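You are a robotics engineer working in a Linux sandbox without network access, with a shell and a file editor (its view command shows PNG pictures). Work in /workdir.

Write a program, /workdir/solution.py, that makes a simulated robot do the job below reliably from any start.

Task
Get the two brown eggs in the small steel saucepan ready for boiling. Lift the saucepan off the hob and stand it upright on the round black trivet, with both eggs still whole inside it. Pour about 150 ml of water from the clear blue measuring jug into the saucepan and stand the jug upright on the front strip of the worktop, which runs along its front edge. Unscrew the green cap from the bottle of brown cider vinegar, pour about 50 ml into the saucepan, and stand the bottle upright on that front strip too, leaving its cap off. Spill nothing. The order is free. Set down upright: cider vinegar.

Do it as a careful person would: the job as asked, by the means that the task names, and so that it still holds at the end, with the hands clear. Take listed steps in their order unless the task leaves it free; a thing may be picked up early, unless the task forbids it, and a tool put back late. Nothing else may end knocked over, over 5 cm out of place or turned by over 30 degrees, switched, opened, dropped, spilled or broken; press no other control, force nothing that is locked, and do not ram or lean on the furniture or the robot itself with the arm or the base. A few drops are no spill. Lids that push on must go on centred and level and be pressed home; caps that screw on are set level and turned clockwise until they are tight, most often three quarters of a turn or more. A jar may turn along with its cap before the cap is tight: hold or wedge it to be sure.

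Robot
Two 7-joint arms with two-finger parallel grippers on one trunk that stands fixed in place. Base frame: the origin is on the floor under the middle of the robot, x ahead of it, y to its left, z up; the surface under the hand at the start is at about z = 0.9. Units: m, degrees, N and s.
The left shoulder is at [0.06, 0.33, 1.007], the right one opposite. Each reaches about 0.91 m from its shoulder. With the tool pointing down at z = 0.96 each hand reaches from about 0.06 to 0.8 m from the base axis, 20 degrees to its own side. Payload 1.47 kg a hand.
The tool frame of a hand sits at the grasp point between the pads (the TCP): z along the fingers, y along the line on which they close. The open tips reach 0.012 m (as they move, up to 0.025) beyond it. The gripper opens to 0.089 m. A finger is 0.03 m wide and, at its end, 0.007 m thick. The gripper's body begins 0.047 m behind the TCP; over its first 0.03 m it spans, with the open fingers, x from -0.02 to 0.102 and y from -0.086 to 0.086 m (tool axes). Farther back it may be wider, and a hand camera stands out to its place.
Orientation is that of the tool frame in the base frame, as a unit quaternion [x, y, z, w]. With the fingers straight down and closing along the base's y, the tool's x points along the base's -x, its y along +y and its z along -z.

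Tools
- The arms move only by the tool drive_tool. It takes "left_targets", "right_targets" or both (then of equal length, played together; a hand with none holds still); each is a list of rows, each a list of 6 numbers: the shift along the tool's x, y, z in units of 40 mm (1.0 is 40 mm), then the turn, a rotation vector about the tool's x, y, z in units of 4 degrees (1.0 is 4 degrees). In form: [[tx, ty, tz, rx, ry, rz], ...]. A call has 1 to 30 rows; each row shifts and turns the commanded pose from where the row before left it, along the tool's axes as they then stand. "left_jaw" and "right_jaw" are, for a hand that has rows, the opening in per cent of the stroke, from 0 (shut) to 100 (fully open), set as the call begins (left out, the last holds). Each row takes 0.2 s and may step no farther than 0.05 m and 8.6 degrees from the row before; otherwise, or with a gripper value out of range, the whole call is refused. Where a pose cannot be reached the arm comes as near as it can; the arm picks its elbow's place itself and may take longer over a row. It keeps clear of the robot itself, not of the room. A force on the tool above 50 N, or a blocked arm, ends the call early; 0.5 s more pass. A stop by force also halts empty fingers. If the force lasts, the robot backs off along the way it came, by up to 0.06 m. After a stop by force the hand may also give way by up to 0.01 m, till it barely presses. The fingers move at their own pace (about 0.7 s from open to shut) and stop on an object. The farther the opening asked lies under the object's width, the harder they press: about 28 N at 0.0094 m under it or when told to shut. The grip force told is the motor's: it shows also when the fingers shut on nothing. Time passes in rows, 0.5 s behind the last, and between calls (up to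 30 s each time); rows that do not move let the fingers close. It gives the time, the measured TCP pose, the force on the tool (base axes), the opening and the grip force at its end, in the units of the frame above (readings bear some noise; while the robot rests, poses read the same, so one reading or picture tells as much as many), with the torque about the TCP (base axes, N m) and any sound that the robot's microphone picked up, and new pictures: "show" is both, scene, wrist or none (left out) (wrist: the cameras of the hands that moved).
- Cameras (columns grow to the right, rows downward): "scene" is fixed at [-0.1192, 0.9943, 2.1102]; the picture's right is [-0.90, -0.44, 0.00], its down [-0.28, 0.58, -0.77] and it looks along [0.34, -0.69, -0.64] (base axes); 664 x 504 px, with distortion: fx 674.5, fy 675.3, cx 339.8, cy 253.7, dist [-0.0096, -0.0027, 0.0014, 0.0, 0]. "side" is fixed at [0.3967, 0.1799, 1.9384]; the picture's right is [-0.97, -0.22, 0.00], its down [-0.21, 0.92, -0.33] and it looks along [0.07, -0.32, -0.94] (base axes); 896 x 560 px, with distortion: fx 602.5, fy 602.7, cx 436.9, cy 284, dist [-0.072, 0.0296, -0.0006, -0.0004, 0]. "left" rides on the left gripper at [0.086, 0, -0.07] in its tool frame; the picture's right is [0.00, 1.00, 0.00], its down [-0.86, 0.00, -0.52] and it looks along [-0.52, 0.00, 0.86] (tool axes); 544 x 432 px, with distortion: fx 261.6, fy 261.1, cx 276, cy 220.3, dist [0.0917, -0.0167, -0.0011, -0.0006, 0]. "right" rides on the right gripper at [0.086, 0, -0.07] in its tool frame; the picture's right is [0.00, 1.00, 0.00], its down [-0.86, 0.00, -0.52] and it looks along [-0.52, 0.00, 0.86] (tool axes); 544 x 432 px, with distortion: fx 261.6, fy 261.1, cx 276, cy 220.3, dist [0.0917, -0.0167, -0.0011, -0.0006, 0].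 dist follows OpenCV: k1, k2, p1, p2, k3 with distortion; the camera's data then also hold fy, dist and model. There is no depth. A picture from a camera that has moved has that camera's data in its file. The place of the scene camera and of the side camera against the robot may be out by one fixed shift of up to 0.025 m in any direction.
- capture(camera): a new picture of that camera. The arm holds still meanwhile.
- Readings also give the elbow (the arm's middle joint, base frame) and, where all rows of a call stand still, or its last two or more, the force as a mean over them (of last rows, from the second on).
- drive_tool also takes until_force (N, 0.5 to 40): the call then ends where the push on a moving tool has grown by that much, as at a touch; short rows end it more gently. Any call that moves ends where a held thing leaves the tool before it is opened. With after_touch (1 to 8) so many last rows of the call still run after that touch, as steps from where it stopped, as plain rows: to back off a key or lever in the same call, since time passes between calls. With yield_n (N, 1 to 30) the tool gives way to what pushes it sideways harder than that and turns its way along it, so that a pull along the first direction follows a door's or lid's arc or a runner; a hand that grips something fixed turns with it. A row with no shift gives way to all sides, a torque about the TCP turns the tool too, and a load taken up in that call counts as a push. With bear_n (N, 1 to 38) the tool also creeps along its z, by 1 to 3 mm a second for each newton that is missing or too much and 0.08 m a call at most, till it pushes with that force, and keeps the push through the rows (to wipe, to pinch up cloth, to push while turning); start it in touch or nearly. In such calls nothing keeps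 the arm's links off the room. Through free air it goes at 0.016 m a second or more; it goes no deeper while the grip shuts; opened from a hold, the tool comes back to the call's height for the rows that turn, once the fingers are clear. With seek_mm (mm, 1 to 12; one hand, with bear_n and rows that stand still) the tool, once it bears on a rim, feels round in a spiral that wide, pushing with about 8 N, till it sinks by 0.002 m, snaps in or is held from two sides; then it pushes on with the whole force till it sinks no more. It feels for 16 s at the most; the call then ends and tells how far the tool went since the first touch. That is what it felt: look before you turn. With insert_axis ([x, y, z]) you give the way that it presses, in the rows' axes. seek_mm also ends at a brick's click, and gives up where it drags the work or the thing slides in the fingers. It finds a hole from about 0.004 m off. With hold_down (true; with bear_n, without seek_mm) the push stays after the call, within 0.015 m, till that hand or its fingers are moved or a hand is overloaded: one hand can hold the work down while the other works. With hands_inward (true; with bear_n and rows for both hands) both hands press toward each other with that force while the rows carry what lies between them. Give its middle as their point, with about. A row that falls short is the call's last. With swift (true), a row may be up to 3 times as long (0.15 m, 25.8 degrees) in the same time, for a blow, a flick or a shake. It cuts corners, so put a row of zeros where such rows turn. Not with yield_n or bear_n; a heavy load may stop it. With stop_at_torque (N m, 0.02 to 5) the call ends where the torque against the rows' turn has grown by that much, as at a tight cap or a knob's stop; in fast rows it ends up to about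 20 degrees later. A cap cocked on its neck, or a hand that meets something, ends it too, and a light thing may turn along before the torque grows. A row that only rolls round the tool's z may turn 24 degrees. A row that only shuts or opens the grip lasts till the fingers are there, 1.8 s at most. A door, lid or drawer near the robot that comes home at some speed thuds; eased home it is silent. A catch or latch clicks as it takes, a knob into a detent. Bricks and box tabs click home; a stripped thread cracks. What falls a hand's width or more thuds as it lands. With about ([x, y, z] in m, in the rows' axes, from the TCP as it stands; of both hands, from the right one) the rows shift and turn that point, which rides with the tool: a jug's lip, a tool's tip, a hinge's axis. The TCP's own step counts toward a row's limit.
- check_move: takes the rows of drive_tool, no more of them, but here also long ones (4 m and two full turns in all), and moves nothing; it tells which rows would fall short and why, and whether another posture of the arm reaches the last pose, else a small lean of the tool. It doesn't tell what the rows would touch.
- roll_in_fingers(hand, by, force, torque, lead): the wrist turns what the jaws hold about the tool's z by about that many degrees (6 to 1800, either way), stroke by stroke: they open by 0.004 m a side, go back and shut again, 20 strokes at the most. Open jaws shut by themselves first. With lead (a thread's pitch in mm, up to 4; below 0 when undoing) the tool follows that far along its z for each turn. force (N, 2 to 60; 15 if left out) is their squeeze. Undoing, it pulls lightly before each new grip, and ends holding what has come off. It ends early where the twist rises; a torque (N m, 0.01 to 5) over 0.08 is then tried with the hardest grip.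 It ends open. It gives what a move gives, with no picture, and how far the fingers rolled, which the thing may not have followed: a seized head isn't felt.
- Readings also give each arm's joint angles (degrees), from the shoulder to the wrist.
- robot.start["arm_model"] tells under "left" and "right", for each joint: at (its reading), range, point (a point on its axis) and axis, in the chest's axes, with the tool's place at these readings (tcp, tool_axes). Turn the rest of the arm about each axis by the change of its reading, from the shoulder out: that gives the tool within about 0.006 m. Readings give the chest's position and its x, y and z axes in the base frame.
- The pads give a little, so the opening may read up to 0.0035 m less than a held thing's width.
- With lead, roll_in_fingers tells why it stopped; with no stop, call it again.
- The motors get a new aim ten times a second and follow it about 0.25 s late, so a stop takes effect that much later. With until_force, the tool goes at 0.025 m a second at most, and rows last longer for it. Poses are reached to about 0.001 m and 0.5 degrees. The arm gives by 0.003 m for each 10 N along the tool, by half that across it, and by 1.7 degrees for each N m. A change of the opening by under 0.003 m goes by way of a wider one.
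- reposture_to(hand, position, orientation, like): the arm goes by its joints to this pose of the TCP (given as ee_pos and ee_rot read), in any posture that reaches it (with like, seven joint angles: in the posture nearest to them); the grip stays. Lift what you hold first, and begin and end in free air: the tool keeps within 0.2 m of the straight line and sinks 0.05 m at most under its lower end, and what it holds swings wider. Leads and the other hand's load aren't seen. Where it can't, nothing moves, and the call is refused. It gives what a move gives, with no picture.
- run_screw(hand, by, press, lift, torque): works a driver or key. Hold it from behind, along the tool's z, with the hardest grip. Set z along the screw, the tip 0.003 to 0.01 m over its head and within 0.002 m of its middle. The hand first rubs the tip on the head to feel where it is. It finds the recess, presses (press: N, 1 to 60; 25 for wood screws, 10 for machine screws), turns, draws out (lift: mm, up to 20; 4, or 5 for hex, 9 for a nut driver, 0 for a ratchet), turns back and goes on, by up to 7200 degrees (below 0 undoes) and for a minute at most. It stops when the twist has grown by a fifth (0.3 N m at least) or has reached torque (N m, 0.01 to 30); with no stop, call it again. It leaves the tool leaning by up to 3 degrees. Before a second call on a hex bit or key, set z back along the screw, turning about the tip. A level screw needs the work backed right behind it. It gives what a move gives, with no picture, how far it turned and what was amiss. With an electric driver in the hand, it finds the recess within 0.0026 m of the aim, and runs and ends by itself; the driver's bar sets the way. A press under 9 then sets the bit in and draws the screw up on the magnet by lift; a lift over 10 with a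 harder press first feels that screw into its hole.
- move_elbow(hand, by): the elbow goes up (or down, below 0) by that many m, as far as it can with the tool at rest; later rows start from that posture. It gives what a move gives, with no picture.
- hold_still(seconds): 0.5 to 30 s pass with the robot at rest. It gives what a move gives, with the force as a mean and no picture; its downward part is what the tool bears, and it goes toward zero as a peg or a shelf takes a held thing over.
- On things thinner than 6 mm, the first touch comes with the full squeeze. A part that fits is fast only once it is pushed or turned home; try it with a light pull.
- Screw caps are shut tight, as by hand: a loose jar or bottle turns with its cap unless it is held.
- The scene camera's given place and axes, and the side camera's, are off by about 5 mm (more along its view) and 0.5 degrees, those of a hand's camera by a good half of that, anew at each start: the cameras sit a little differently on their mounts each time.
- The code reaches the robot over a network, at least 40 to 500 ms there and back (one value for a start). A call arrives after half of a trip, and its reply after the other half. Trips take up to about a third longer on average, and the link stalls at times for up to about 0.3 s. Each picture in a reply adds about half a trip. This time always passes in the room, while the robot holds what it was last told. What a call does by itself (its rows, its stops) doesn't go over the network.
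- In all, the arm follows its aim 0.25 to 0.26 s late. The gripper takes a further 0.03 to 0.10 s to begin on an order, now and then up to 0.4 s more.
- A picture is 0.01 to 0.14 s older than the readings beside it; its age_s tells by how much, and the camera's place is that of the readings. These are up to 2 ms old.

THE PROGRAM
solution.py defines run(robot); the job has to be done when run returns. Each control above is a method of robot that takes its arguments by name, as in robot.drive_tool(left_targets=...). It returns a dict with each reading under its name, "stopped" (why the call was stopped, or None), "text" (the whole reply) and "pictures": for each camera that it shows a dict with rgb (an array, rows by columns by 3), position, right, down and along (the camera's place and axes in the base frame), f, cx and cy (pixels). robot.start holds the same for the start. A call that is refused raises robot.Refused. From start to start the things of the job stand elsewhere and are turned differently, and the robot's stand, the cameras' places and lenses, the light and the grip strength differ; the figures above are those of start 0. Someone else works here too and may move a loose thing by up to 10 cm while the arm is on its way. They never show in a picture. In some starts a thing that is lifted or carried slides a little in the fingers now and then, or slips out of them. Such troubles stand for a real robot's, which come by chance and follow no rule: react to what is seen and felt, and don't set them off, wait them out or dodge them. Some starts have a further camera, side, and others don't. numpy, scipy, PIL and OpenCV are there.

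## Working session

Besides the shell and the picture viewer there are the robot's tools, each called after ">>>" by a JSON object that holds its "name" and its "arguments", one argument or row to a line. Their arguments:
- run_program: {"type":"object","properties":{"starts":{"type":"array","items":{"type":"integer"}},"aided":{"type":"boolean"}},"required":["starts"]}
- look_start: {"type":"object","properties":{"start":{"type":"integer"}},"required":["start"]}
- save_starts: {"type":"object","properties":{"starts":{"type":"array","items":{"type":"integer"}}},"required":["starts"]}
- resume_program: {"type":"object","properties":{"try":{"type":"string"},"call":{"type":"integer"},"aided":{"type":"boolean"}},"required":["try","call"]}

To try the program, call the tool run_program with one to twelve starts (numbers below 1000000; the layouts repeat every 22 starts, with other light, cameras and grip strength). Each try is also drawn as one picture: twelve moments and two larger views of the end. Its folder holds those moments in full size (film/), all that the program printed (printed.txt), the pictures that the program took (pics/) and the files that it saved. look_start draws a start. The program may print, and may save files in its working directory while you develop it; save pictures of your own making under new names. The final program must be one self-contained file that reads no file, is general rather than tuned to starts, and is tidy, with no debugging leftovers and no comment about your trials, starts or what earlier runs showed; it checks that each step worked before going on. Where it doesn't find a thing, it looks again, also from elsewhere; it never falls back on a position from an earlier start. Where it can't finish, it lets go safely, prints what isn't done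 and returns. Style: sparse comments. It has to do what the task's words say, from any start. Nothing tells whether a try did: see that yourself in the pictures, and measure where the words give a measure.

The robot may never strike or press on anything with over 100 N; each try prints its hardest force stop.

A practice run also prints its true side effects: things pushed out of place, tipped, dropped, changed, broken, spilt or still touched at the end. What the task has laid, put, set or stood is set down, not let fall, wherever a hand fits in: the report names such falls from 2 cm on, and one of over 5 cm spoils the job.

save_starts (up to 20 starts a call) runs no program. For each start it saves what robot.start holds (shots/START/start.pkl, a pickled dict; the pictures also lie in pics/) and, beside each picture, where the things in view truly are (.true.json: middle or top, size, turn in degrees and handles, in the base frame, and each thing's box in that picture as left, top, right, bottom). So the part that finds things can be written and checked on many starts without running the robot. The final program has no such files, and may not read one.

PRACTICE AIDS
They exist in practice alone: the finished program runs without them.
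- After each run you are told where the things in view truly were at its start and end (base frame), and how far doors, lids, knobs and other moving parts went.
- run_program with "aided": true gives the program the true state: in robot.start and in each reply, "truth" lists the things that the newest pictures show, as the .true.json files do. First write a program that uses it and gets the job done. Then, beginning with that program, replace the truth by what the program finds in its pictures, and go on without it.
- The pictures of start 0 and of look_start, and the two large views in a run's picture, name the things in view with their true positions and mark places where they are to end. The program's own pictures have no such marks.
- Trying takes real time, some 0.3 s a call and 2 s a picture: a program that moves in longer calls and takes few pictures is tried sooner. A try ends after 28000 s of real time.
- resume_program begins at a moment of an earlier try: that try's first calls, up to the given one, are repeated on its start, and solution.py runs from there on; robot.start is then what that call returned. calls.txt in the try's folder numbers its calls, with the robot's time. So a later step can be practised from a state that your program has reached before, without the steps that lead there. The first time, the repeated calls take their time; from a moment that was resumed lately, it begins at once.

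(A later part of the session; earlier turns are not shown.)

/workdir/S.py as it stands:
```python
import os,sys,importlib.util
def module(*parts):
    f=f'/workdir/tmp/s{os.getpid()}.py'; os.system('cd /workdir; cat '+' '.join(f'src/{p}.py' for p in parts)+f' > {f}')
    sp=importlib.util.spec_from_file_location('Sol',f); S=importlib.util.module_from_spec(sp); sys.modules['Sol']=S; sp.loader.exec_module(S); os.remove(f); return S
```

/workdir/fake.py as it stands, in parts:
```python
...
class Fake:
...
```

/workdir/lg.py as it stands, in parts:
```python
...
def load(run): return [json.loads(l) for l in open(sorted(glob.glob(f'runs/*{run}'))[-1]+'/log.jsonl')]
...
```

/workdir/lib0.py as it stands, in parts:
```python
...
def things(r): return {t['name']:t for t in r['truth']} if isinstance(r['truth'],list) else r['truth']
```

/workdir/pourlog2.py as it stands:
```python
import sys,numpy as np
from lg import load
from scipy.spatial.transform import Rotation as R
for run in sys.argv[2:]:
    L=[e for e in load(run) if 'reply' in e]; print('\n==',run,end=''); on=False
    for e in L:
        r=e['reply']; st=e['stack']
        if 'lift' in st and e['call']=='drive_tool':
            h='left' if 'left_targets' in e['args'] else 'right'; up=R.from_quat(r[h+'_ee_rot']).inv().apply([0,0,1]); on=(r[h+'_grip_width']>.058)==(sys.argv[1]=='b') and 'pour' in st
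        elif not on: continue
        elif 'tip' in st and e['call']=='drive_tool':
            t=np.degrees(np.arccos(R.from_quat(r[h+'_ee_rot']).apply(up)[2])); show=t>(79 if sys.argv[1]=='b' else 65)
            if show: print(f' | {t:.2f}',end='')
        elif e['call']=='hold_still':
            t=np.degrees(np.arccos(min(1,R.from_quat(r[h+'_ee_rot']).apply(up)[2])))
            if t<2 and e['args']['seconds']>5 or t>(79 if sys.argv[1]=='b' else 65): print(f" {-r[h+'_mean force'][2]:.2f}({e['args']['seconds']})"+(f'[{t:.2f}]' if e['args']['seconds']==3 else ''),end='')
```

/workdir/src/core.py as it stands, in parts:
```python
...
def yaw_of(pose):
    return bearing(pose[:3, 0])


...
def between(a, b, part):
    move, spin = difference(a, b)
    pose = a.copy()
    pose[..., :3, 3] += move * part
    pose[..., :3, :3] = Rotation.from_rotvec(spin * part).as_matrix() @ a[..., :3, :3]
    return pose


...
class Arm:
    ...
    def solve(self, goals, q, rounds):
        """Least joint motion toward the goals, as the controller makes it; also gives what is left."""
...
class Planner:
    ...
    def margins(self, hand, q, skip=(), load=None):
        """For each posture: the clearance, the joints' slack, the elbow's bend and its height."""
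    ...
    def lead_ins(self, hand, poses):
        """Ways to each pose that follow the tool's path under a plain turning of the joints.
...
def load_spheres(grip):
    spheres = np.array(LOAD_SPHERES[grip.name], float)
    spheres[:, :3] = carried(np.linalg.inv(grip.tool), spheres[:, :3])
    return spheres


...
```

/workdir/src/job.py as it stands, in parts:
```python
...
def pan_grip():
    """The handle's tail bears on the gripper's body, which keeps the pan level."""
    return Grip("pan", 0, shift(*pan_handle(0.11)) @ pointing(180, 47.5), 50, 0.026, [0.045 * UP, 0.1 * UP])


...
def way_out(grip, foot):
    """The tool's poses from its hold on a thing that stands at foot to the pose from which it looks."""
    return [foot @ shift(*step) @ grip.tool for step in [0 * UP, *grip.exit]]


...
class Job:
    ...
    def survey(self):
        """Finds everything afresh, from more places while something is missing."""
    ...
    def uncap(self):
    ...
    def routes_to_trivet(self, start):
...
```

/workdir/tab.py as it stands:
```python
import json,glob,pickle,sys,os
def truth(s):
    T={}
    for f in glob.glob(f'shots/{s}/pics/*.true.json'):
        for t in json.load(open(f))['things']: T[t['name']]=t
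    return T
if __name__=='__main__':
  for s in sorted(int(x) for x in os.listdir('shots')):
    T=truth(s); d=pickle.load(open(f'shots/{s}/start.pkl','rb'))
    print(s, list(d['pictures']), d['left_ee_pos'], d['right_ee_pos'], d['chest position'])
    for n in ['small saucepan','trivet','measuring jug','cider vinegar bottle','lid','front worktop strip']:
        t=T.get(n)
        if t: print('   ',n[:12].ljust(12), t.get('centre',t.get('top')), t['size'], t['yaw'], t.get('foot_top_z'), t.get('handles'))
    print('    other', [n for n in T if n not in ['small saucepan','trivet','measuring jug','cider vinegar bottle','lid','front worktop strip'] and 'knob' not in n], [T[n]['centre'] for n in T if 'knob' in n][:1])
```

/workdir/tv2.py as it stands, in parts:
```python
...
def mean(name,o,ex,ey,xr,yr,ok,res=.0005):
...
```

```bash
cd /workdir && grep -nE "UNDONE|BAD|Trying" tmp/jit.txt | cut -c1-900; echo; cat tplan.py; cat fake.py; cat par.sh; cat src/aided.py; ls runs | tail -30
```

```text
21:62 (np.str_('bottle'), 269) UNDONE ['stand the saucepan on the trivet', 'pour the water', 'pour the vinegar'] sim 211 cpu 25 r:bottle h37 >None c1.4 | l:cap h-100 >None c1.7 | !no clear way for the arm []

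import sys,os,time,importlib.util,numpy as np
os.environ['OMP_NUM_THREADS']='1'
np.set_printoptions(precision=2,suppress=True,linewidth=200)
os.system(f'cat src/core.py src/aided.py src/job.py > tmp/s{os.getpid()}.py')
sp=importlib.util.spec_from_file_location('S',f'tmp/s{os.getpid()}.py'); S=importlib.util.module_from_spec(sp); sp.loader.exec_module(S); os.remove(f'tmp/s{os.getpid()}.py')
from fake import Fake
S.print=lambda *a:notes.append('!'+str(a[-1])) if '!'+str(a[-1]) not in notes else 0
V=int(os.environ.get('V',0)); J=float(os.environ.get('J',0))
enter=S.Body.enter
def ent(self,plans):
    p=enter(self,plans); g=p.option.grip
    if g is not None:
        d=f'{g.name}{g.jaw if g.name=="jug" else ""} h{S.wrap(S.bearing(p.option.route[0][:3,2]+p.option.route[0][:3,0])):.0f} >{p.option.aim}'
        notes.append(f'{p.hand[0]}:{d} c{p.cost:.1f}'+(f' {self.joints(p.hand).round()}' if V else ''))
    elif V>1 or p.cost>3: notes.append(f'({p.hand[0]} {p.cost:.1f} {self.joints(p.hand).round() if V else ""})')
    return p
S.Body.enter=ent
sb=S.Job.stand_by
def stb(self,h):
    sb(self,h)
    if V>1 or abs(self.body.joints(h)[2])>30: notes.append(f'[home {h[0]} {self.body.joints(h).round()}]')
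S.Job.stand_by=stb
for a in sys.argv[1:]:
    n=int(a); notes=[]; t=time.time(); f=Fake(n%22,S,jitter=J,seed=n); job=S.Job(f); un=job.work()
    print(n,getattr(f,'moved',''),'UNDONE %s'%un if un else 'ok',f'sim {f.t:.0f} cpu {time.time()-t:.0f}',('\n   ' if V else ' | ').join(notes),f.log,flush=True)
"""kinematic stand-in robot with crude object handling, for testing the planner offline"""
import pickle, numpy as np
from kin import *
from tab import truth
class Fake:
    class Refused(Exception): pass
    def __init__(s,n,S,verbose=False,jitter=0,seed=0):
        s.S=S; s.start=pickle.load(open(f'shots/{n}/start.pkl','rb')); s.t=0; s.v=verbose
        T={**(truth(n+22) if n+22<40 else {}),**truth(n)}; s.strip=T['front worktop strip']
        s.obj={k:S.true_pose(list(T.values()),k) for k in S.TRUE_NAMES}
        rng=np.random.default_rng(seed)
        if jitter:
            for _ in range(100):
                k=rng.choice(['jug','bottle','trivet','pan']); a=rng.uniform(0,360); P=S.shift(*(S.way(a)*rng.uniform(.05,jitter)))@s.obj[k]
                room=S.Room(); room.things={m:p for m,p in s.obj.items() if m not in(k,'cap')}
                rad={'jug':.105,'bottle':.035,'trivet':.09,'pan':.08}[k]
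                if room.gap_to_things(P[:3,3][None]*[1,1,0])[0]>rad+.01 and (k=='pan' or -0.08<P[0,3]-s.strip['top'][0]<0.1): break
            s.obj[k]=P; s.moved=(k,round(a))
            if k=='bottle': s.obj['cap']=S.raised(P,.218)
        s.K={h:Kin(s.start['arm_model'][h]) for h in('left','right')}; s.q={h:np.array(s.start[h+'_joint angles']) for h in s.K}
        s.c={h:s.K[h].fk(s.q[h])[:2] for h in s.K}; s.w={h:.089 for h in s.K}; s.held={}; s.mass={'pan':6.1,'jug':4.1,'bottle':7.33,'cap':.03}; s.log=[]; s.capped=True
    def T(s,h):
        p,R=s.K[h].fk(s.q[h])[:2]; M=np.eye(4); M[:3,:3]=R; M[:3,3]=p; return M
    def reply(s,stopped=None):
        r=dict(s.start); r['time']=s.t; r['stopped']=stopped; r['text']=''
        for h in s.K:
            p,R,P,A=s.K[h].fk(s.q[h]); r[h+'_ee_pos']=p; r[h+'_ee_rot']=Rot.from_matrix(R).as_quat(); r[h+'_joint angles']=[float(v) for v in s.q[h].round(1)]
            r[h+'_mean force']=[0,0,-s.mass[s.held[h][0]] if h in s.held else 0]; r[h+'_grip_width']=s.w[h]
        r['truth']=[s.strip]
        for k,P in s.obj.items():
            back, half = {"pan": (0.078, 0.046), "trivet": (0, 0.009), "jug": (0.0145, 0.072), "bottle": (0, 0.116), "cap": (0, 0.009)}[k]
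            r['truth'].append(dict(name=s.S.TRUE_NAMES[k],centre=(P@[back,0,half,1])[:3],yaw=s.S.yaw_of(P)))
        return r
    def drive_tool(s,**k):
        for h in s.K:
            j=k.get(h+'_jaw')
            if j==0:
                p=s.T(h)[:3,3]; d={n:np.linalg.norm((s.obj[n]@np.r_[g,1])[:3]-p) for n,g in dict(pan=[.11,0,.065],jug=[.078,0,.108] if s.T(h)[2,2]<-.7 else [.095,0,.08],bottle=[0,0,.09]).items()}; n=min(d,key=d.get)
                s.w[h]=dict(pan=.026,jug=.05 if s.T(h)[2,2]<-.7 else .01,bottle=.064)[n] if d[n]<.015 else 0
                if s.w[h]: s.held[h]=(n,np.linalg.inv(s.T(h))@s.obj[n])
            elif j is not None: s.w[h]=.089*j/100; s.held.pop(h,None)
            worst=0
            for row in k.get(h+'_targets',[]):
                assert np.linalg.norm(row[:3])<=1.25 and np.linalg.norm(row[3:])<=2.15,row
                p,R=s.c[h]; s.c[h]=(p+R@np.array(row[:3])*0.04,R@Rot.from_rotvec(np.radians(row[3:])*4).as_matrix())
                s.q[h],e=s.K[h].ik(*s.c[h],s.q[h]); worst=max(worst,e); s.t+=0.2
                if h in s.held:
                    n,G=s.held[h]; P=s.obj[n]=s.T(h)@G; tilt=np.degrees(np.arccos(min(P[2,2],1)))
                    if n=='bottle' and s.capped: s.obj['cap']=s.S.raised(P,.218)
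                    if n=='jug': s.mass[n]=min(s.mass[n],4.1-(tilt-61)*.108)
                    if n=='bottle': s.mass[n]=min(s.mass[n],7.33-(tilt-79.7)*.19)
                    if k.get('until_force') and P[2,3]<(.918 if n=='pan' else .9) and s.c[h][0][2]<p[2]: return s.reply('force')
            if worst>0.002: s.log.append(f'BAD {h} {worst:.3f} {s.q[h].round()}')
        s.t+=0.8; return s.reply()
    def reposture_to(s,hand,position,orientation,like):
        s.c[hand]=(np.array(position),Rot.from_quat(orientation).as_matrix()); q0=s.q[hand]
        a=s.T(hand)[:3,3]; b=np.array(position); pts=np.array([s.K[hand].fk(q0+(np.array(like)-q0)*u)[0] for u in np.linspace(0,1,20)])
        u=np.clip((pts-a)@(b-a)/max((b-a)@(b-a),1e-9),0,1); off=np.linalg.norm(pts-a-u[:,None]*(b-a),axis=1).max(); sink=min(a[2],b[2])-pts[:,2].min()
        if off>.2 or sink>.05: s.log.append(f'wide {hand} {off:.2f} {sink:.2f}')
        s.q[hand],e=s.K[hand].ik(*s.c[hand],like); s.t+=3; return s.reply()
    def move_elbow(s,hand,by):
        K=s.K[hand]; q=s.q[hand]; z0=K.fk(q)[2][3,2]
        for _ in range(80):
            x,Q,P,A=K.fk(q); n=np.linalg.svd(np.vstack([np.cross(A,x-P).T,A.T]))[2][-1]*2
            c=[K.ik(*s.c[hand],q+d*n)[0] for d in (1,-1)]; z=[K.fk(v)[2][3,2]*np.sign(by) for v in c]
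            if max(z)<=P[3,2]*np.sign(by)+1e-5 or abs(P[3,2]-z0)>abs(by): break
            q=c[int(np.argmax(z))]
        s.q[hand]=q; s.t+=2; return s.reply()
    def hold_still(s,seconds): s.t+=seconds+0.9; return s.reply()
    def capture(s,camera): s.t+=0.4; return s.reply()
    def roll_in_fingers(s,hand,**k):
        s.w[hand]=.031; s.held[hand]=('cap',np.linalg.inv(s.T(hand))@s.obj['cap']); s.capped=False; s.t+=22; r=s.reply(); r['text']='come off'; return r
#!/bin/sh
# par.sh script args... : split args over two processes
export OMP_NUM_THREADS=1 OPENBLAS_NUM_THREADS=1
s=$1; shift; a=""; b=""; i=0
for x in "$@"; do if [ $((i%2)) = 0 ]; then a="$a $x"; else b="$b $x"; fi; i=$((i+1)); done
python3 $s $a > tmp/a.txt 2>&1 &
python3 $s $b > tmp/b.txt 2>&1; wait; cat tmp/a.txt tmp/b.txt


TRUE_NAMES = {"pan": "small saucepan", "trivet": "trivet", "jug": "measuring jug", "bottle": "cider vinegar bottle", "cap": "lid"}
_rng = np.random.default_rng(1)


def true_pose(truth, name):
    t = {t["name"]: t for t in truth}.get(TRUE_NAMES[name])
    if t is None:
        return None
    back, half = {"pan": (0.078, 0.046), "trivet": (0, 0.009), "jug": (0.0145, 0.072), "bottle": (0, 0.116), "cap": (0, 0.009)}[name]
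    at = np.array(t["centre"]) - back * way(t["yaw"])
    return standing(at, at[2] - half, t["yaw"] * (name in HANDLED))


class Eyes:
    def __init__(self, body, room):
        self.body, self.room = body, room

    def take(self, hand):
        reply = self.body.robot.capture(camera=hand)
        return reply["truth"]

    def find(self, name, view):
        pose = true_pose(view, name)
        if pose is not None:
            self.room.things[name] = shift(*_rng.normal(0, 0.002, 2)) @ pose
        return pose is not None

    def sees_change(self, name, view, tolerance):
        pose = true_pose(view, name)
        return pose is not None and distance(pose, self.room.things[name]) > tolerance

    def centre_on_cap(self, pictures):
        pose = true_pose(pictures[-1], "cap")
        self.room.things["bottle"] = standing(pose[:2, 3] + _rng.normal(0, 0.001, 2), WORKTOP)
        return True

    def find_all(self, pictures):
        for truth in pictures:
            for t in truth:
                if t["name"] == "front worktop strip":
                    self.room.edge = t["top"][0] - 0.13
        missing = [n for n in ("trivet", "pan", "jug", "bottle") if not any([self.find(n, p) for p in pictures])]
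        return [m for m in missing if m not in self.room.things] + ["edge"] * (self.room.edge is None)
007_start202
007_start203
007_start204
007_start205
007_start206
007_start207
007_start209
007_start210
007_start213
007_start215
008_start204
008_start205
008_start208
008_start209
008_start211
008_start212
008_start214
008_start216
009_start308
009_start309
009_start310
009_start311
009_start312
009_start313
009_start316
009_start317
009_start320
009_start323
009_start325
009_start327
```

```bash
cd /workdir && export OMP_NUM_THREADS=1 OPENBLAS_NUM_THREADS=1; python slides.py '009*' 2>&1 | tail -20 | cut -c1-260; python pourlog2.py b start309 start310 2>&1 | tail -40 | cut -c1-260; cat mc.py
```

```text
009_start308 2 ['jug [4. 0. 0.] tilt2 n67-68 t+-2..0 lift']
009_start312 4 ['jug [ 2.  0. 19.] tilt2 n67-68 t+-2..0 lift', 'jug [-2. -1.  3.] tilt0 n70-71 t+4..6 set_down', 'bot [-4. -0.  0.] tilt1 n163-164 t+318..323 carry']
009_start327 3 ['jug [ 5. -1.  0.] tilt3 n67-68 t+-2..0 lift']

== start309 7.40(30) 7.38(30) 7.36(30) | 80.17 7.22(5) 7.29(4) | 80.96 7.21(5) 7.27(4) | 82.38 6.97(5) 7.00(4) 6.83(15) 6.79(30) 6.75(30) 6.76(15)
== start310 7.31(30) 7.35(30) 7.30(30) | 79.62 7.21(5) 7.25(4) | 80.78 7.23(5) 7.17(4) 7.18(15) | 81.52 7.15(5) 7.07(4) 7.08(15) | 82.60 6.96(5) 6.81(4) 6.80(15) 6.84(30) 6.80(30) 6.79(15)
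import numpy as np
rng=np.random.default_rng(0)
def sim(amount,slope,onset,dry,flow,gain,tol,aim,n,minstep,maxstep):
    on=onset+rng.normal(0,.4); sl=slope*rng.uniform(.9,1.15); t=dry; V=0; ref=rng.normal(0,14/np.sqrt(30*(n+1))); T=0
    while True:
        for s,enough in((4,amount-12),(15,20),(30*n,0)):
            m=amount-(V+ref+rng.normal(0,14/np.sqrt(s))); T+=s
            if m>enough: break
        if m<=tol: return V,T
        t+=np.clip(gain*(m-aim)/flow,minstep,maxstep)+rng.normal(0,.15); T+=7; V=max(V,sl*(t+rng.normal(0,.2)-on))
for P in[(22,.8,4,0,2,.2),(22,.8,6,0,2,.2),(26,.8,6,0,2,.15),(28,.8,5,2,2,.1),(28,.8,6,2,2,.1),(28,.7,5,2,2,.1),(28,.8,6,4,2,.1),(28,.7,4,2,2,.05),(28,.8,5,3,2,.05),(28,.8,7,2,1,.1)]:
    R=np.array([sim(50,21,79.9,75,*P,2) for _ in range(4000)]); print(P,np.percentile(R[:,0],[.5,5,50,95,99.5]).round(1),'P(|e|>10)',(abs(R[:,0]-50)>10).mean(),'P>7.5',(abs(R[:,0]-50)>7.5).mean(),'T',R[:,1].mean().round())
for P in[(12,.8,4,0,1,.2),(14,.8,6,0,1,.2),(14,.8,7,0,1,.2)]:
    R=np.array([sim(150,14.5,61.5,54,*P,8) for _ in range(4000)]); print(P,np.percentile(R[:,0],[.5,5,50,95,99.5]).round(1),'T',R[:,1].mean().round())
```

```bash
cd /workdir && export OMP_NUM_THREADS=1 OPENBLAS_NUM_THREADS=1; cat tdbg2.py; J=0.1 V=2 python tplan.py 62 2>&1 | tail -30 | cut -c1-260
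```

```text
import sys,numpy as np
np.set_printoptions(precision=3,suppress=True,linewidth=200)
from S import module; S=module('core','aided','job')
from fake import Fake
n=int(sys.argv[1]); name='bottle'
f=Fake(n%22,S); job=S.Job(f); job.survey(); job.room.things['pan']=job.on_trivet(195)
for back in(.02,):
    S.VESSELS[name]=S.VESSELS[name]._replace(back=(.13,back))
    for heading in range(260,381,20):
        opts=[]
        for grip in job.grips_for(name,'left'):
            foot=job.place_of(grip)
            if abs(S.wrap(heading+180-S.yaw_of(foot)))<95:
                o=job.pour_route(grip,foot,heading); opts.append(o._replace(route=S.way_out(grip,foot)[::-1]+o.route))
        p=job.planner.rank('left',opts,(name,))
        if not p: print(back,heading,None); continue
        p=p[0]; q=p.posture[None]; M=[]
        for a,b in zip(p.option.route,p.option.route[1:]):
            for u in(.25,.5,.75,1): q,_=job.body.arms['left'].solve(S.between(a,b,u)[None],q,4)
            M.append(job.planner.margins('left',q,(name,),S.load_spheres(p.option.grip)[None])[0])
        M=np.array(M); print(back,heading,round(p.cost,2),'own',round(p.option.cost,2),'min',M.min(0),'at',M.argmin(0),'of',len(M),'lip z',(S.tipped(job.room,p.option.grip,heading,82)@[-.012,0,.233,1])[2].round(3),'up z',S.tipped(job.room,p.option.grip,heading,0)[:3,3])
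   (r 1.0 [-19. -39.  17. 106.  12.  80.  -1.])
   (l 1.6 [-44. -47.  29. 103.  29.  87. -10.])
   (r 0.2 [-11. -44.  -3. 116.  24.  81.  -6.])
   [home r [-17. -44.  -0. 116.  28.  83.  -9.]]
   (l 1.2 [-40. -30.   7. 106.  37.  87. -24.])
   [home l [-30. -29.   1. 106.  33.  84. -21.]]
   (r 1.0 [-21. -40.  18. 106.  13.  81.  -2.])
   (l 1.6 [-30. -42.  22. 106.  20.  83.  -7.])
   (r 0.9 [-13. -46.   4. 117.  27.  79.  -1.])
   [home r [ -4. -46.   1. 118.  22.  77.   4.]]
   (l 0.9 [-26. -24.  -7. 102.  30.  86. -25.])
   [home l [-38. -24.   1. 101.  35.  88. -28.]]
   (r 0.8 [ -9. -36.  17. 104.   6.  80.   9.])
   (l 0.6 [-35. -44.  28. 104.  23.  84.  -5.])
   (r 0.8 [ -0. -46.  -1. 118.  19.  76.   5.])
   [home r [ -5. -46.   1. 118.  22.  77.   3.]]
   (l 0.4 [-32. -24.  -3. 102.  33.  87. -26.])
   [home l [-38. -24.   1. 102.  35.  88. -28.]]
   (r 1.4 [ -9. -38.  13. 106.   6.  80.   4.])
   (l 1.0 [-35. -44.  28. 104.  23.  84.  -5.])
   (r 0.9 [ -2. -35.  -6. 111.  20.  74.  -2.])
   [home r [-12. -34.  -0. 111.  26.  76.  -7.]]
   (l 1.1 [-28. -38.  -4. 111.  31.  89. -21.])
   [home l [-39. -38.   1. 111.  36.  92. -26.]]
   (r 1.4 [-15. -38.  16. 106.  10.  80.   1.])
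   (l 1.5 [-40. -44.  25. 105.  26.  85. -12.])
   (r 0.2 [ -8. -44.  -4. 116.  22.  80.  -4.])
   [home r [-20. -44.   1. 116.  29.  83. -10.]]
   (l 0.4 [-35. -32.  -6. 107.  32.  92. -29.])
   [home l [-48. -32.   1. 106.  37.  96. -33.]] []
```

```bash
cd /workdir && export OMP_NUM_THREADS=1 OPENBLAS_NUM_THREADS=1; cat > tdbg3.py <<'E'
import sys,numpy as np
np.set_printoptions(precision=3,suppress=True,linewidth=200)
from S import module; S=module('core','aided','job')
from fake import Fake
n=int(sys.argv[1])
f=Fake(n%22,S,jitter=0.1,seed=n); job=S.Job(f); job.survey(); job.uncap()
print('edge',job.room.edge)
for k,p in job.room.things.items(): print(k,p[:3,3],round(S.yaw_of(p)))
foot=job.room.things['pan']
opts=job.routes_to_trivet(foot); print([(o.aim,round(o.cost,1)) for o in opts])
for hand in S.HANDS:
  for o in opts:
    o=o._replace(route=S.way_out(S.pan_grip(),foot)[::-1]+o.route)
    idx,aims,q,cost=job.planner.lead_ins(hand,np.array([o.route[0]]))
    q=q[:1]; M=[]
    for a,b in zip(o.route,o.route[1:]):
        for u in(.25,.5,.75,1): q,l=job.body.arms[hand].solve(S.between(a,b,u)[None],q,4)
        M.append(np.r_[job.planner.margins(hand,q,('pan',),S.load_spheres(o.grip)[None])[0],-l])
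    M=np.array(M); print(hand,o.aim,'lead',cost[0].round(1),'min',M.min(0),'at',M.argmin(0),'of',len(M))
E
python tdbg3.py 62 2>&1 | tail -40 | cut -c1-200
```

```text
edge 0.355
trivet [0.451 0.063 0.9  ] 0
pan [0.916 0.112 0.95 ] -176
jug [ 0.513 -0.178  0.9  ] -90
bottle [0.496 0.227 0.9  ] 0
cap [0.52  0.356 0.898] 0
[(105, np.float64(3.1)), (120, np.float64(2.5)), (135, np.float64(2.2)), (150, np.float64(1.9)), (165, np.float64(1.5)), (180, np.float64(1.2)), (195, np.float64(0.9)), (210, np.float64(1.2)), (225, n
right 105 lead inf min [ 0.005 30.25   3.25   0.105 -0.111] at [9 2 2 1 7] of 12
right 120 lead inf min [ -0.016   0.86  -26.14    0.101  -0.037] at [7 6 6 3 0] of 12
right 135 lead inf min [-0.022 30.25   3.25   0.105 -0.037] at [6 2 2 1 0] of 12
right 150 lead inf min [ 0.001 30.25   3.25   0.105 -0.037] at [6 2 2 1 0] of 12
right 165 lead inf min [ 0.022 30.25   3.25   0.105 -0.037] at [6 2 2 1 0] of 12
right 180 lead inf min [ 0.041 30.25   3.25   0.105 -0.037] at [5 2 2 1 0] of 12
right 195 lead inf min [  -0.02   -99.074 -126.074   -0.164   -0.037] at [5 9 9 9 0] of 12
right 210 lead inf min [ 0.057 29.995  3.25   0.105 -0.037] at [9 9 2 1 0] of 12
right 225 lead inf min [ 0.048 22.898  3.25   0.105 -0.037] at [7 9 2 1 0] of 12
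right 240 lead inf min [ 0.02  26.081  3.25   0.105 -0.037] at [7 9 2 1 0] of 12
right 255 lead inf min [ 0.005 30.25   3.25   0.105 -0.037] at [9 2 2 1 0] of 12
left 105 lead 0.6 min [-0.028 33.515 42.908  0.224 -0.   ] at [9 9 0 1 4] of 12
left 120 lead 0.6 min [-0.022 21.686 42.908  0.224 -0.   ] at [7 9 0 1 4] of 12
left 135 lead 0.6 min [-0.022 12.209 42.908  0.224 -0.   ] at [6 9 0 1 4] of 12
left 150 lead 0.6 min [-0.004  8.605 42.908  0.224 -0.   ] at [1 9 0 1 4] of 12
left 165 lead 0.6 min [-0.004 13.81  42.908  0.224 -0.   ] at [1 9 0 1 5] of 12
left 180 lead 0.6 min [-0.004 24.688 42.908  0.224 -0.   ] at [1 9 0 1 0] of 12
left 195 lead 0.6 min [-0.004 38.764 42.908  0.224 -0.   ] at [1 9 0 1 0] of 12
left 210 lead 0.6 min [-0.004 54.516 42.908  0.224 -0.   ] at [1 9 0 1 0] of 12
left 225 lead 0.6 min [-0.004 48.346 42.908  0.224 -0.   ] at [1 9 0 1 3] of 12
left 240 lead 0.6 min [-0.004 41.127 42.908  0.224 -0.   ] at [1 9 0 1 3] of 12
left 255 lead 0.6 min [-0.034 36.213 28.747  0.224 -0.   ] at [11  9 11  1 11] of 12
```

```bash
cd /workdir && export OMP_NUM_THREADS=1 OPENBLAS_NUM_THREADS=1; cat pourlog2.py; python pourlog2.py b $(ls -d runs/008* runs/009* | sed 's/.*_//') 2>&1 | tail -40 | cut -c1-330;  python pourlog2.py j $(ls -d runs/009* | sed 's/.*_//') 2>&1 | tail -40 | cut -c1-330; ls runs/009_start309; cat runs/009_start309/printed.txt
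```

```text
import sys,numpy as np
from lg import load
from scipy.spatial.transform import Rotation as R
for run in sys.argv[2:]:
    L=[e for e in load(run) if 'reply' in e]; print('\n==',run,end=''); on=False
    for e in L:
        r=e['reply']; st=e['stack']
        if 'lift' in st and e['call']=='drive_tool':
            h='left' if 'left_targets' in e['args'] else 'right'; up=R.from_quat(r[h+'_ee_rot']).inv().apply([0,0,1]); on=(r[h+'_grip_width']>.058)==(sys.argv[1]=='b') and 'pour' in st
        elif not on: continue
        elif 'tip' in st and e['call']=='drive_tool':
            t=np.degrees(np.arccos(R.from_quat(r[h+'_ee_rot']).apply(up)[2])); show=t>(79 if sys.argv[1]=='b' else 65)
            if show: print(f' | {t:.2f}',end='')
        elif e['call']=='hold_still':
            t=np.degrees(np.arccos(min(1,R.from_quat(r[h+'_ee_rot']).apply(up)[2])))
            if t<2 and e['args']['seconds']>5 or t>(79 if sys.argv[1]=='b' else 65): print(f" {-r[h+'_mean force'][2]:.2f}({e['args']['seconds']})"+(f'[{t:.2f}]' if e['args']['seconds']==3 else ''),end='')

== start204 7.40(30) 7.37(30) 7.38(30) | 79.40 7.37(3)[79.35] 7.22(4) 7.37(15) | 81.38 7.37(3)[81.38] 7.16(4) 7.01(15) 7.09(30) 7.08(30) | 81.81 7.03(3)[81.81] 7.07(4) 7.00(15) 7.06(30) 7.01(30) | 82.50 7.15(3)[82.42] 6.98(4) 6.82(15) 6.90(30) 6.84(30) 6.81(1)
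== start205 7.40(30) 7.35(30) 7.33(30) | 79.98 7.28(3)[79.98] 7.37(4) | 81.76 7.19(3)[81.61] 7.12(4) 6.98(15) 6.93(30) 6.94(30) | 82.06 6.71(3)[82.06] 6.91(4) 6.96(15) 6.90(30) 6.93(30) | 82.30 6.83(3)[82.30] 6.93(4) 6.77(15) 6.77(30) 6.77(30) 6.95(1)
== start208 7.39(30) 7.33(30) 7.40(30) | 79.03 7.35(3)[79.03] 7.26(4) | 80.69 7.39(3)[80.69] 7.39(4) | 82.33 7.08(3)[82.33] 6.97(4) 6.90(15) 6.85(30) 6.92(30) 7.04(1)
== start209 7.37(30) 7.37(30) 7.36(30) | 80.11 7.33(3)[80.11] 7.40(4) | 82.23 7.01(3)[82.02] 7.06(4) 6.94(15) 6.89(30) 6.92(30) 6.77(1)
== start211 7.31(30) 7.35(30) 7.41(30) | 80.60 7.20(3)[80.60] 7.32(4) | 82.38 6.88(3)[82.38] 6.95(4) 6.89(15) 6.87(30) 6.85(30) 7.12(1)
== start212 7.38(30) 7.34(30) 7.37(30) | 80.37 7.15(3)[80.37] 7.24(4) 7.13(15) | 81.47 7.10(3)[81.47] 7.10(4) 7.08(15) | 82.42 6.95(3)[82.42] 6.75(4) 6.81(15) 6.75(30) 6.74(30) 6.66(1)
== start214 7.38(30) 7.35(30) 7.34(30) | 80.02 7.36(3)[80.01] 7.38(4) | 82.28 7.10(3)[82.20] 6.91(4) 6.90(15) 6.92(30) 6.89(30) 7.07(1)
== start216 7.33(30) 7.38(30) 7.39(30) | 80.16 7.26(3)[80.16] 7.19(4) 7.27(15) | 81.80 7.05(3)[81.80] 7.00(4) 6.95(15) 6.98(30) 6.94(30) | 82.23 6.83(3)[82.23] 6.96(4) 6.82(15) 6.76(30) 6.81(30) 6.88(1)
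== start308 7.38(30) 7.37(30) 7.37(30) | 79.38 7.43(5) 7.37(4) | 80.80 7.34(5) 7.22(4) 7.21(15) | 81.56 7.15(5) 7.08(4) 7.04(15) 7.00(30) 7.02(30) | 82.14 7.13(5) 6.93(4) 6.86(15) 6.82(30) 6.88(30) 6.82(15)
== start309 7.40(30) 7.38(30) 7.36(30) | 80.17 7.22(5) 7.29(4) | 80.96 7.21(5) 7.27(4) | 82.38 6.97(5) 7.00(4) 6.83(15) 6.79(30) 6.75(30) 6.76(15)
== start310 7.31(30) 7.35(30) 7.30(30) | 79.62 7.21(5) 7.25(4) | 80.78 7.23(5) 7.17(4) 7.18(15) | 81.52 7.15(5) 7.07(4) 7.08(15) | 82.60 6.96(5) 6.81(4) 6.80(15) 6.84(30) 6.80(30) 6.79(15)
== start311 7.35(30) 7.34(30) 7.31(30) | 79.23 7.38(5) 7.37(4) | 80.18 7.37(5) 7.17(4) 7.24(15) | 81.76 7.10(5) 7.03(4) 6.99(15) 6.99(30) 6.98(30) | 81.94 7.04(5) 6.96(4) 6.92(15) 6.99(30) 6.96(30) | 82.28 6.96(5) 6.85(4) 6.84(15) 6.83(30) 6.83(30) 6.81(15)
== start312 7.34(30) 7.37(30) 7.40(30) | 79.24 7.39(5) 7.36(4) | 80.48 7.37(5) 7.24(4) 7.26(15) | 81.53 7.14(5) 7.17(4) 7.11(15) | 82.37 7.02(5) 6.87(4) 6.91(15) 6.86(30) 6.88(30) 6.95(15)
== start313 7.32(30) 7.32(30) 7.41(30) | 80.15 7.36(5) 7.34(4) | 81.49 7.25(5) 7.21(4) 6.94(15) 7.00(30) 7.07(30) | 81.82 6.96(5) 6.94(4) 6.92(15) 6.98(30) 6.98(30) | 82.23 6.94(5) 7.08(4) 6.93(15) 6.90(30) 6.89(30) 6.85(15)
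== start316 7.33(30) 7.37(30) 7.39(30) | 80.16 7.19(5) 7.39(4) | 81.22 7.11(5) 7.12(4) 7.03(15) 6.96(30) 7.01(30) | 81.89 6.92(5) 6.88(4) 6.83(15) 6.85(30) 6.84(30) 6.86(15)
== start317 7.37(30) 7.36(30) 7.35(30) | 79.96 7.33(5) 7.25(4) | 80.99 7.17(5) 7.07(4) 7.10(15) | 81.60 7.11(5) 7.05(4) 7.02(15) 7.04(30) 7.00(30) | 82.07 6.92(5) 6.96(4) 6.82(15) 6.88(30) 6.92(30) 6.83(15)
== start320 7.42(30) 7.37(30) 7.38(30) | 80.02 7.34(5) 7.39(4) | 81.30 7.16(5) 6.96(4) 7.18(15) | 82.21 6.97(5) 6.87(4) 6.87(15) 6.86(30) 6.93(30) 6.78(15)
== start323 7.38(30) 7.33(30) 7.41(30) | 79.94 7.39(5) 7.21(4) 7.24(15) | 80.71 7.30(5) 7.20(4) 7.25(15) | 82.01 6.94(5) 6.93(4) 6.94(15) 6.88(30) 6.87(30) 6.86(15)
== start325 7.36(30) 7.36(30) 7.35(30) | 80.20 7.40(5) 7.17(4) 7.27(15) | 81.27 7.17(5) 7.17(4) 7.09(15) | 81.74 7.09(5) 7.11(4) 6.96(15) 6.99(30) 6.97(30) | 82.13 6.95(5) 7.02(4) 6.82(15) 6.84(30) 6.85(30) 6.82(15)
== start327 7.33(30) 7.35(30) 7.39(30) | 80.38 7.40(5) 7.13(4) 7.26(15) | 81.33 7.01(5) 6.91(4) 7.10(15) | 82.20 6.97(5) 6.96(4) 6.87(15) 6.92(30) 6.88(30) 6.84(15)

== start308 4.05(30) 4.02(30) | 67.38 3.35(5) 3.14(4) 3.14(15) | 70.62 2.77(5) 2.68(4) 2.62(15) 2.66(30) | 71.33 2.70(5) 2.67(4) 2.60(15) 2.58(30) 2.64(15)
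== start309 4.00(30) 4.02(30) | 68.09 3.16(5) 2.98(4) 2.96(15) | 70.91 2.86(5) 2.78(4) 2.70(15) 2.66(30) | 71.78 2.74(5) 2.55(4) 2.62(15) 2.64(30) | 72.26 2.63(5) 2.60(4) 2.56(15) 2.57(30) 2.56(15)
== start310 4.05(30) 4.04(30) | 68.00 3.22(5) 3.15(4) 3.03(15) | 70.61 2.60(5) 2.70(4) 2.70(15) 2.75(30) | 71.62 2.63(5) 2.57(4) 2.52(15) 2.60(30) 2.61(15)
== start311 4.05(30) 4.01(30) | 67.95 3.28(5) 2.99(4) 3.04(15) | 70.88 2.81(5) 2.65(4) 2.66(15) 2.65(30) | 71.45 2.72(5) 2.60(4) 2.65(15) 2.64(30) | 72.20 2.53(5) 2.48(4) 2.60(15) 2.53(30) 2.58(15)
== start312 3.98(30) 4.05(30) | 67.42 2.89(5) 2.81(4) 2.75(15) | 68.42 2.61(5) 2.68(4) 2.55(15) 2.56(30) 2.61(15)
== start313 4.06(30) 4.01(30) | 67.73 3.41(5) 3.17(4) 3.12(15) | 71.09 2.78(5) 2.80(4) 2.75(15) 2.70(30) | 71.71 2.58(5) 2.55(4) 2.60(15) 2.63(30) | 72.35 2.53(5) 2.55(4) 2.53(15) 2.55(30) 2.49(15)
== start316 4.05(30) 3.99(30) | 68.06 3.31(5) 3.17(4) 3.05(15) | 71.06 2.91(5) 2.73(4) 2.66(15) 2.59(30) 2.58(15)
== start317 4.01(30) 3.99(30) | 67.90 3.22(5) 3.21(4) 3.09(15) | 71.10 2.76(5) 2.77(4) 2.59(15) 2.62(30) | 71.76 2.73(5) 2.63(4) 2.66(15) 2.60(30) | 72.34 2.57(5) 2.50(4) 2.51(15) 2.52(30) 2.44(15)
== start320 4.03(30) 4.05(30) | 67.77 3.30(5) 3.06(4) 3.08(15) | 70.64 2.88(5) 2.76(4) 2.81(15) | 72.63 2.57(5) 2.69(4) 2.57(15) 2.58(30) 2.52(15)
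== start323 4.04(30) 4.01(30) | 68.26 3.31(5) 3.19(4) 3.00(15) | 71.10 2.80(5) 2.82(4) 2.60(15) 2.65(30) | 71.53 2.66(5) 2.75(4) 2.65(15) 2.58(30) 2.59(15)
== start325 4.01(30) 4.06(30) | 68.25 2.91(5) 2.71(4) 2.71(15) 2.67(30) | 68.93 2.84(5) 2.63(4) 2.69(15) 2.66(30) | 69.25 2.66(5) 2.75(4) 2.56(15) 2.54(30) 2.41(15)
== start327 4.03(30) 3.99(30) | 67.60 3.42(5) 3.21(4) 3.15(15) | 71.58 2.74(5) 2.75(4) 2.69(15) 2.60(30) | 71.79 2.51(5) 2.50(4) 2.56(15) 2.57(30) 2.62(15)
calls.txt
film
film.png
log.jsonl
pics
printed.txt
solution.py
Poured 147 ml of water.
Poured 62 ml of vinegar.
The eggs are ready for boiling.
```

```bash
cd /workdir && export OMP_NUM_THREADS=1 OPENBLAS_NUM_THREADS=1; cat > flowfit.py <<'E'
import sys,glob,numpy as np
from lg import load
from scipy.spatial.transform import Rotation as R
from scipy.optimize import least_squares
np.set_printoptions(precision=2,suppress=True,linewidth=200)
which=sys.argv[1]; D=[]
for run in [p.split('_')[-1] for p in sorted(glob.glob('runs/00[89]*'))]:
    L=[e for e in load(run) if 'reply' in e]; on=False; T=[];A=[];O=[]
    for e in L:
        r=e['reply']; st=e['stack']
        if 'lift' in st and e['call']=='drive_tool':
            h='left' if 'left_targets' in e['args'] else 'right'; on=(r[h+'_grip_width']>.058)==(which=='b') and 'pour' in st
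            if on: up=R.from_quat(r[h+'_ee_rot']).inv().apply([0,0,1]); T=[];A=[];O=[]
        if not on or 'set_down' in st or 'stand_on_strip' in st: on=on and 'stand_on_strip' not in st; continue
        t=np.degrees(np.arccos(min(1,R.from_quat(r[h+'_ee_rot']).apply(up)[2])))
        if e['call']=='drive_tool': T+=[r['time']-.45]; A+=[t]
        T+=[r['time']]; A+=[t]
        if e['call']=='hold_still' and e['args']['seconds']>1: O.append((r['time']-e['args']['seconds'],r['time'],-r[h+'_mean force'][2]))
    g=np.arange(T[0],T[-1],.25); D.append((run,g,np.interp(g,T,A),np.array(O)))
n=max(len(d[1]) for d in D); A=np.array([np.r_[d[2],np.zeros(n-len(d[2]))] for d in D])
def model(p,pw):
    full,s,k=p[:3]; V=np.zeros(len(D)); out=[]
    for i in range(n):
        gap=np.maximum(s*(A[:,i]-p[3:])-V,0); V=V+np.minimum(gap,.25*k*20*(gap/20)**pw); out.append(V)
    return np.array(out).T
def res(p,pw):
    V=model(p,pw); r=[]
    for v,(run,g,a,O) in zip(V,D):
        for t0,t1,w in O: r.append((p[0]-.00981*v[:len(g)][(g>=t0)&(g<=t1)].mean()-w)/(.14/np.sqrt(t1-t0)))
    return np.array(r)
for pw in(1,1.5,2):
    p0=np.r_[[7.36,21,.2] if which=='b' else [4.03,14,.2],[79.8 if which=='b' else 61]*len(D)]
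    o=least_squares(res,p0,args=(pw,),loss='soft_l1',max_nfev=25); print(pw,o.x[:3],'rms',np.sqrt((o.fun**2).mean()).round(3),'onsets',o.x[3:]); print('   final',model(o.x,pw)[:,-1].round())
E
python flowfit.py b 2>&1 | tail; python flowfit.py j 2>&1 | tail
```

```text
Traceback (most recent call last):
  File "/workdir/flowfit.py", line 15, in <module>
    t=np.degrees(np.arccos(min(1,R.from_quat(r[h+'_ee_rot']).apply(up)[2])))
                                             ~^^^^^^^^^^^^^
KeyError: 'left_ee_rot'
Traceback (most recent call last):
  File "/workdir/flowfit.py", line 15, in <module>
    t=np.degrees(np.arccos(min(1,R.from_quat(r[h+'_ee_rot']).apply(up)[2])))
                                             ~^^^^^^^^^^^^^
KeyError: 'right_ee_rot'
```

```bash
cd /workdir && export OMP_NUM_THREADS=1 OPENBLAS_NUM_THREADS=1; sed -i "s/        if not on or 'set_down' in st/        if e['call']=='capture': continue\n        if not on or 'set_down' in st/" flowfit.py; python flowfit.py b 2>&1 | tail; python flowfit.py j 2>&1 | tail
```

```text
1 [ 7.36 21.6   0.15] rms 1.173 onsets [80.11 79.67 80.05 79.88 79.99 79.54 79.98 79.67 79.84 79.67 79.98 79.82 80.12 80.02 79.48 79.86 79.87 79.66 79.79 79.82]
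   final [50. 57. 49. 46. 52. 62. 48. 55. 47. 58. 57. 53. 49. 48. 52. 48. 51. 49. 47. 48.]
1.5 [ 7.36 21.34  0.16] rms 1.165 onsets [80.06 79.61 80.   79.82 79.93 79.46 79.93 79.6  79.77 79.6  79.9  79.76 80.04 79.97 79.41 79.8  79.78 79.6  79.71 79.75]
   final [50. 57. 49. 47. 52. 62. 48. 56. 47. 59. 57. 54. 49. 48. 53. 48. 52. 49. 48. 49.]
2 [ 7.36 21.04  0.15] rms 1.165 onsets [79.96 79.51 79.9  79.71 79.82 79.34 79.83 79.5  79.66 79.48 79.79 79.66 79.94 79.87 79.3  79.69 79.66 79.49 79.61 79.65]
   final [50. 58. 50. 47. 53. 63. 48. 56. 48. 59. 58. 54. 50. 48. 53. 49. 52. 50. 49. 49.]
1 [ 4.02 13.88  0.33] rms 1.21 onsets [61.55 60.98 60.98 60.65 61.66 61.14 62.22 61.08 60.79 61.39 61.12 61.19 57.96 61.39 60.92 61.2  61.59 61.11 58.66 61.22]
   final [161. 151. 148. 151. 152. 153. 143. 147. 146. 151. 147. 151. 145. 152. 141. 155. 151. 145. 147. 147.]
1.5 [ 4.02 13.63  0.25] rms 1.208 onsets [61.25 60.71 60.7  60.38 61.37 60.85 61.93 60.8  60.51 61.13 60.82 60.89 57.68 61.12 60.63 60.91 61.28 60.86 58.38 60.96]
   final [162. 151. 149. 152. 153. 154. 144. 148. 147. 151. 148. 152. 146. 153. 142. 156. 152. 145. 148. 147.]
2 [ 4.02 13.55  0.19] rms 1.226 onsets [61.03 60.51 60.48 60.18 61.16 60.64 61.71 60.6  60.31 60.92 60.61 60.71 57.48 60.92 60.4  60.71 61.07 60.67 58.19 60.78]
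   final [163. 152. 150. 153. 154. 154. 145. 148. 148. 152. 148. 153. 147. 153. 143. 156. 153. 146. 149. 148.]
```

```bash
cd /workdir && export OMP_NUM_THREADS=1 OPENBLAS_NUM_THREADS=1; cat > mc2.py <<'E'
import numpy as np,sys
rng=np.random.default_rng(0)
class V:
    def __init__(s,slope,onset,k,spread,wob):
        s.s=slope*rng.uniform(.92,1.1); s.on=onset+rng.normal(0,.25)+spread*rng.uniform(-1,1); s.k=k; s.V=0; s.T=0; s.t=0; s.err=0; s.wob=wob
    def wait(s,d):
        s.T+=d; Ve=s.s*(s.t-s.on); g=Ve-s.V
        if g<=0: return s.V
        a=s.k/20**.5/2; r=g**-.5; g1=(r+a*d)**-2; s.V=Ve-g1
        return Ve-(1/r-1/(r+a*d))/a/d
    def tip(s,t,swing=.8):
        t0=s.t; e=rng.normal(0,s.wob); t1=t+e-s.err; s.err=e; rows=abs(t-t0)/swing; rows=np.ceil(rows+min(4,rows))
        for u in(.25,.75): s.t=t0+(t1-t0)*u; s.wait(rows*.1)
        s.t=t1; s.wait(.9)
    def weigh(s,d): m=s.wait(d); s.wait(.5); return m+rng.normal(0,15/np.sqrt(d))
def missing(v,ref,amount,n,first=True):
    for d,enough in ((4,amount-12),(15,20),(30*n,0))[0 if first else 1:]:
        m=amount-v.weigh(d)-ref
        if m>enough: break
    return m
def eq(v,amount,dry,n,flow,wait,tol,first):
    ref=rng.normal(0,15/np.sqrt(30*(n+1))); v.tip(dry,3)
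    while (m:=missing(v,ref,amount,n,first))>tol:
        v.tip(v.t+min(m/flow,7)); v.wait(wait)
def pulse(v,amount,dry,n,flow,wait,tol,c,first=True,back=3):
    ref=rng.normal(0,15/np.sqrt(30*(n+1))); v.tip(dry,3); t=v.t
    while (m:=missing(v,ref,amount,n,first))>tol:
        v.tip(t+min((m-c)/flow,7)); t=v.t; v.wait(wait); v.tip(t-back)
def pulse2(v,amount,dry,n,flow,per,tol,c,most,first=True,back=3):
    ref=rng.normal(0,15/np.sqrt(30*(n+1))); v.tip(dry,3); t=v.t
    while (m:=missing(v,ref,amount,n,first))>tol:
        v.tip(t+min((m-c)/flow,7)); t=v.t; v.wait(min(m/per,most)); v.tip(t-back)
def test(kind,f,*P):
    R=[]
    for _ in range(3000):
        v=V(21.3,79.8,.16,1,.19) if kind=='b' else V(13.6,60,.25,2,.19); a=50 if kind=='b' else 150
        f(v,a,75 if kind=='b' else 54,2 if kind=='b' else 1,*P); R.append((v.V-a,v.T))
    R=np.array(R); print(kind,f.__name__,P,np.percentile(R[:,0],[.5,5,50,95,99.5]).round(1),'>10: %.3f >7.5: %.3f'%((abs(R[:,0])>10).mean(),(abs(R[:,0])>7.5).mean()),'T',R[:,1].mean().round(),R[:,1].max().round(),flush=True)
if __name__=='__main__':
    test('b',eq,38,5.5,5,True); test('b',eq,38,10,5,False); test('b',eq,55,10,5,False);  test('b',eq,55,10,6,False)
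    for P in[(38,5,5,0),(38,3,5,0),(50,3,5,0),(50,5,5,0),(50,5,4,0),(38,5,4,8),(38,3,4,10),(50,3,4,8)]: test('b',pulse,*P)
    for P in[(38,3,4,0,10),(38,4,4,0,10),(38,3,3,5,10),(38,2,4,5,15),(45,3,3,0,10),(38,3,3,0,10),(45,2,3,0,12)]: test('b',pulse2,*P)
    test('j',eq,17,5.5,5,True)
    for P in[(17,3,4,0,10),(17,2,4,0,10),(20,3,4,0,10)]: test('j',pulse2,*P)
E
python mc2.py
```

```text
b eq (38, 5.5, 5, True) [-8.8 -6.  -0.2  8.6 14.6] >10: 0.036 >7.5: 0.090 T 254.0 581.0
b eq (38, 10, 5, False) [-9.  -6.4 -0.7  7.6 13.2] >10: 0.020 >7.5: 0.070 T 337.0 681.0
b eq (55, 10, 5, False) [-9.5 -7.1 -1.8  5.4 10.3] >10: 0.008 >7.5: 0.061 T 456.0 821.0
b eq (55, 10, 6, False) [-10.3  -7.6  -2.4   5.    9.7] >10: 0.010 >7.5: 0.073 T 439.0 794.0
b pulse (38, 5, 5, 0) [-9.2 -6.3 -0.8  6.8 11.7] >10: 0.014 >7.5: 0.059 T 297.0 1006.0
b pulse (38, 3, 5, 0) [-9.2 -6.2 -0.6  7.2 12.1] >10: 0.016 >7.5: 0.069 T 283.0 798.0
b pulse (50, 3, 5, 0) [-9.8 -6.7 -1.6  5.4  9.8] >10: 0.009 >7.5: 0.045 T 356.0 1458.0
b pulse (50, 5, 5, 0) [-10.1  -7.1  -1.8   5.3   9.9] >10: 0.010 >7.5: 0.055 T 381.0 1336.0
b pulse (50, 5, 4, 0) [-8.7 -6.3 -0.9  6.3 11.2] >10: 0.011 >7.5: 0.050 T 400.0 2453.0
b pulse (38, 5, 4, 8) [-9.8 -7.2 -2.5  3.8  8.5] >10: 0.007 >7.5: 0.048 T 635.0 18604.0
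b pulse (38, 3, 4, 10) [-10.3  -8.1  -2.9   3.2   6.9] >10: 0.009 >7.5: 0.078 T 1039.0 175210.0
b pulse (50, 3, 4, 8) [-9.8 -7.6 -2.8  3.3  7.3] >10: 0.005 >7.5: 0.060 T 713.0 22380.0
b pulse2 (38, 3, 4, 0, 10) [-9.1 -6.5 -1.9  3.9  7.7] >10: 0.003 >7.5: 0.026 T 395.0 1541.0
b pulse2 (38, 4, 4, 0, 10) [-9.1 -6.4 -1.9  3.5  8. ] >10: 0.004 >7.5: 0.029 T 403.0 1819.0
b pulse2 (38, 3, 3, 5, 10) [-9.2 -6.6 -2.2  2.6  6.2] >10: 0.003 >7.5: 0.028 T 629.0 5467.0
b pulse2 (38, 2, 4, 5, 15) [-9.3 -7.3 -2.8  2.9  6.5] >10: 0.003 >7.5: 0.043 T 597.0 6238.0
b pulse2 (45, 3, 3, 0, 10) [-7.9 -5.9 -1.4  4.   7.9] >10: 0.003 >7.5: 0.015 T 496.0 2238.0
b pulse2 (38, 3, 3, 0, 10) [-7.8 -5.6 -1.1  4.2  8.5] >10: 0.003 >7.5: 0.014 T 419.0 1695.0
b pulse2 (45, 2, 3, 0, 12) [-8.1 -5.7 -1.3  4.2  8.2] >10: 0.002 >7.5: 0.018 T 506.0 2422.0
j eq (17, 5.5, 5, True) [-9.8 -6.5  0.2  8.1 12.5] >10: 0.026 >7.5: 0.089 T 158.0 312.0
j pulse2 (17, 3, 4, 0, 10) [-10.   -6.6  -0.5   5.7  10.1] >10: 0.010 >7.5: 0.054 T 205.0 594.0
j pulse2 (17, 2, 4, 0, 10) [-9.8 -6.2 -0.3  6.3 11.8] >10: 0.013 >7.5: 0.051 T 201.0 621.0
j pulse2 (20, 3, 4, 0, 10) [-10.3  -7.2  -1.6   5.1   8.8] >10: 0.009 >7.5: 0.050 T 240.0 512.0
```

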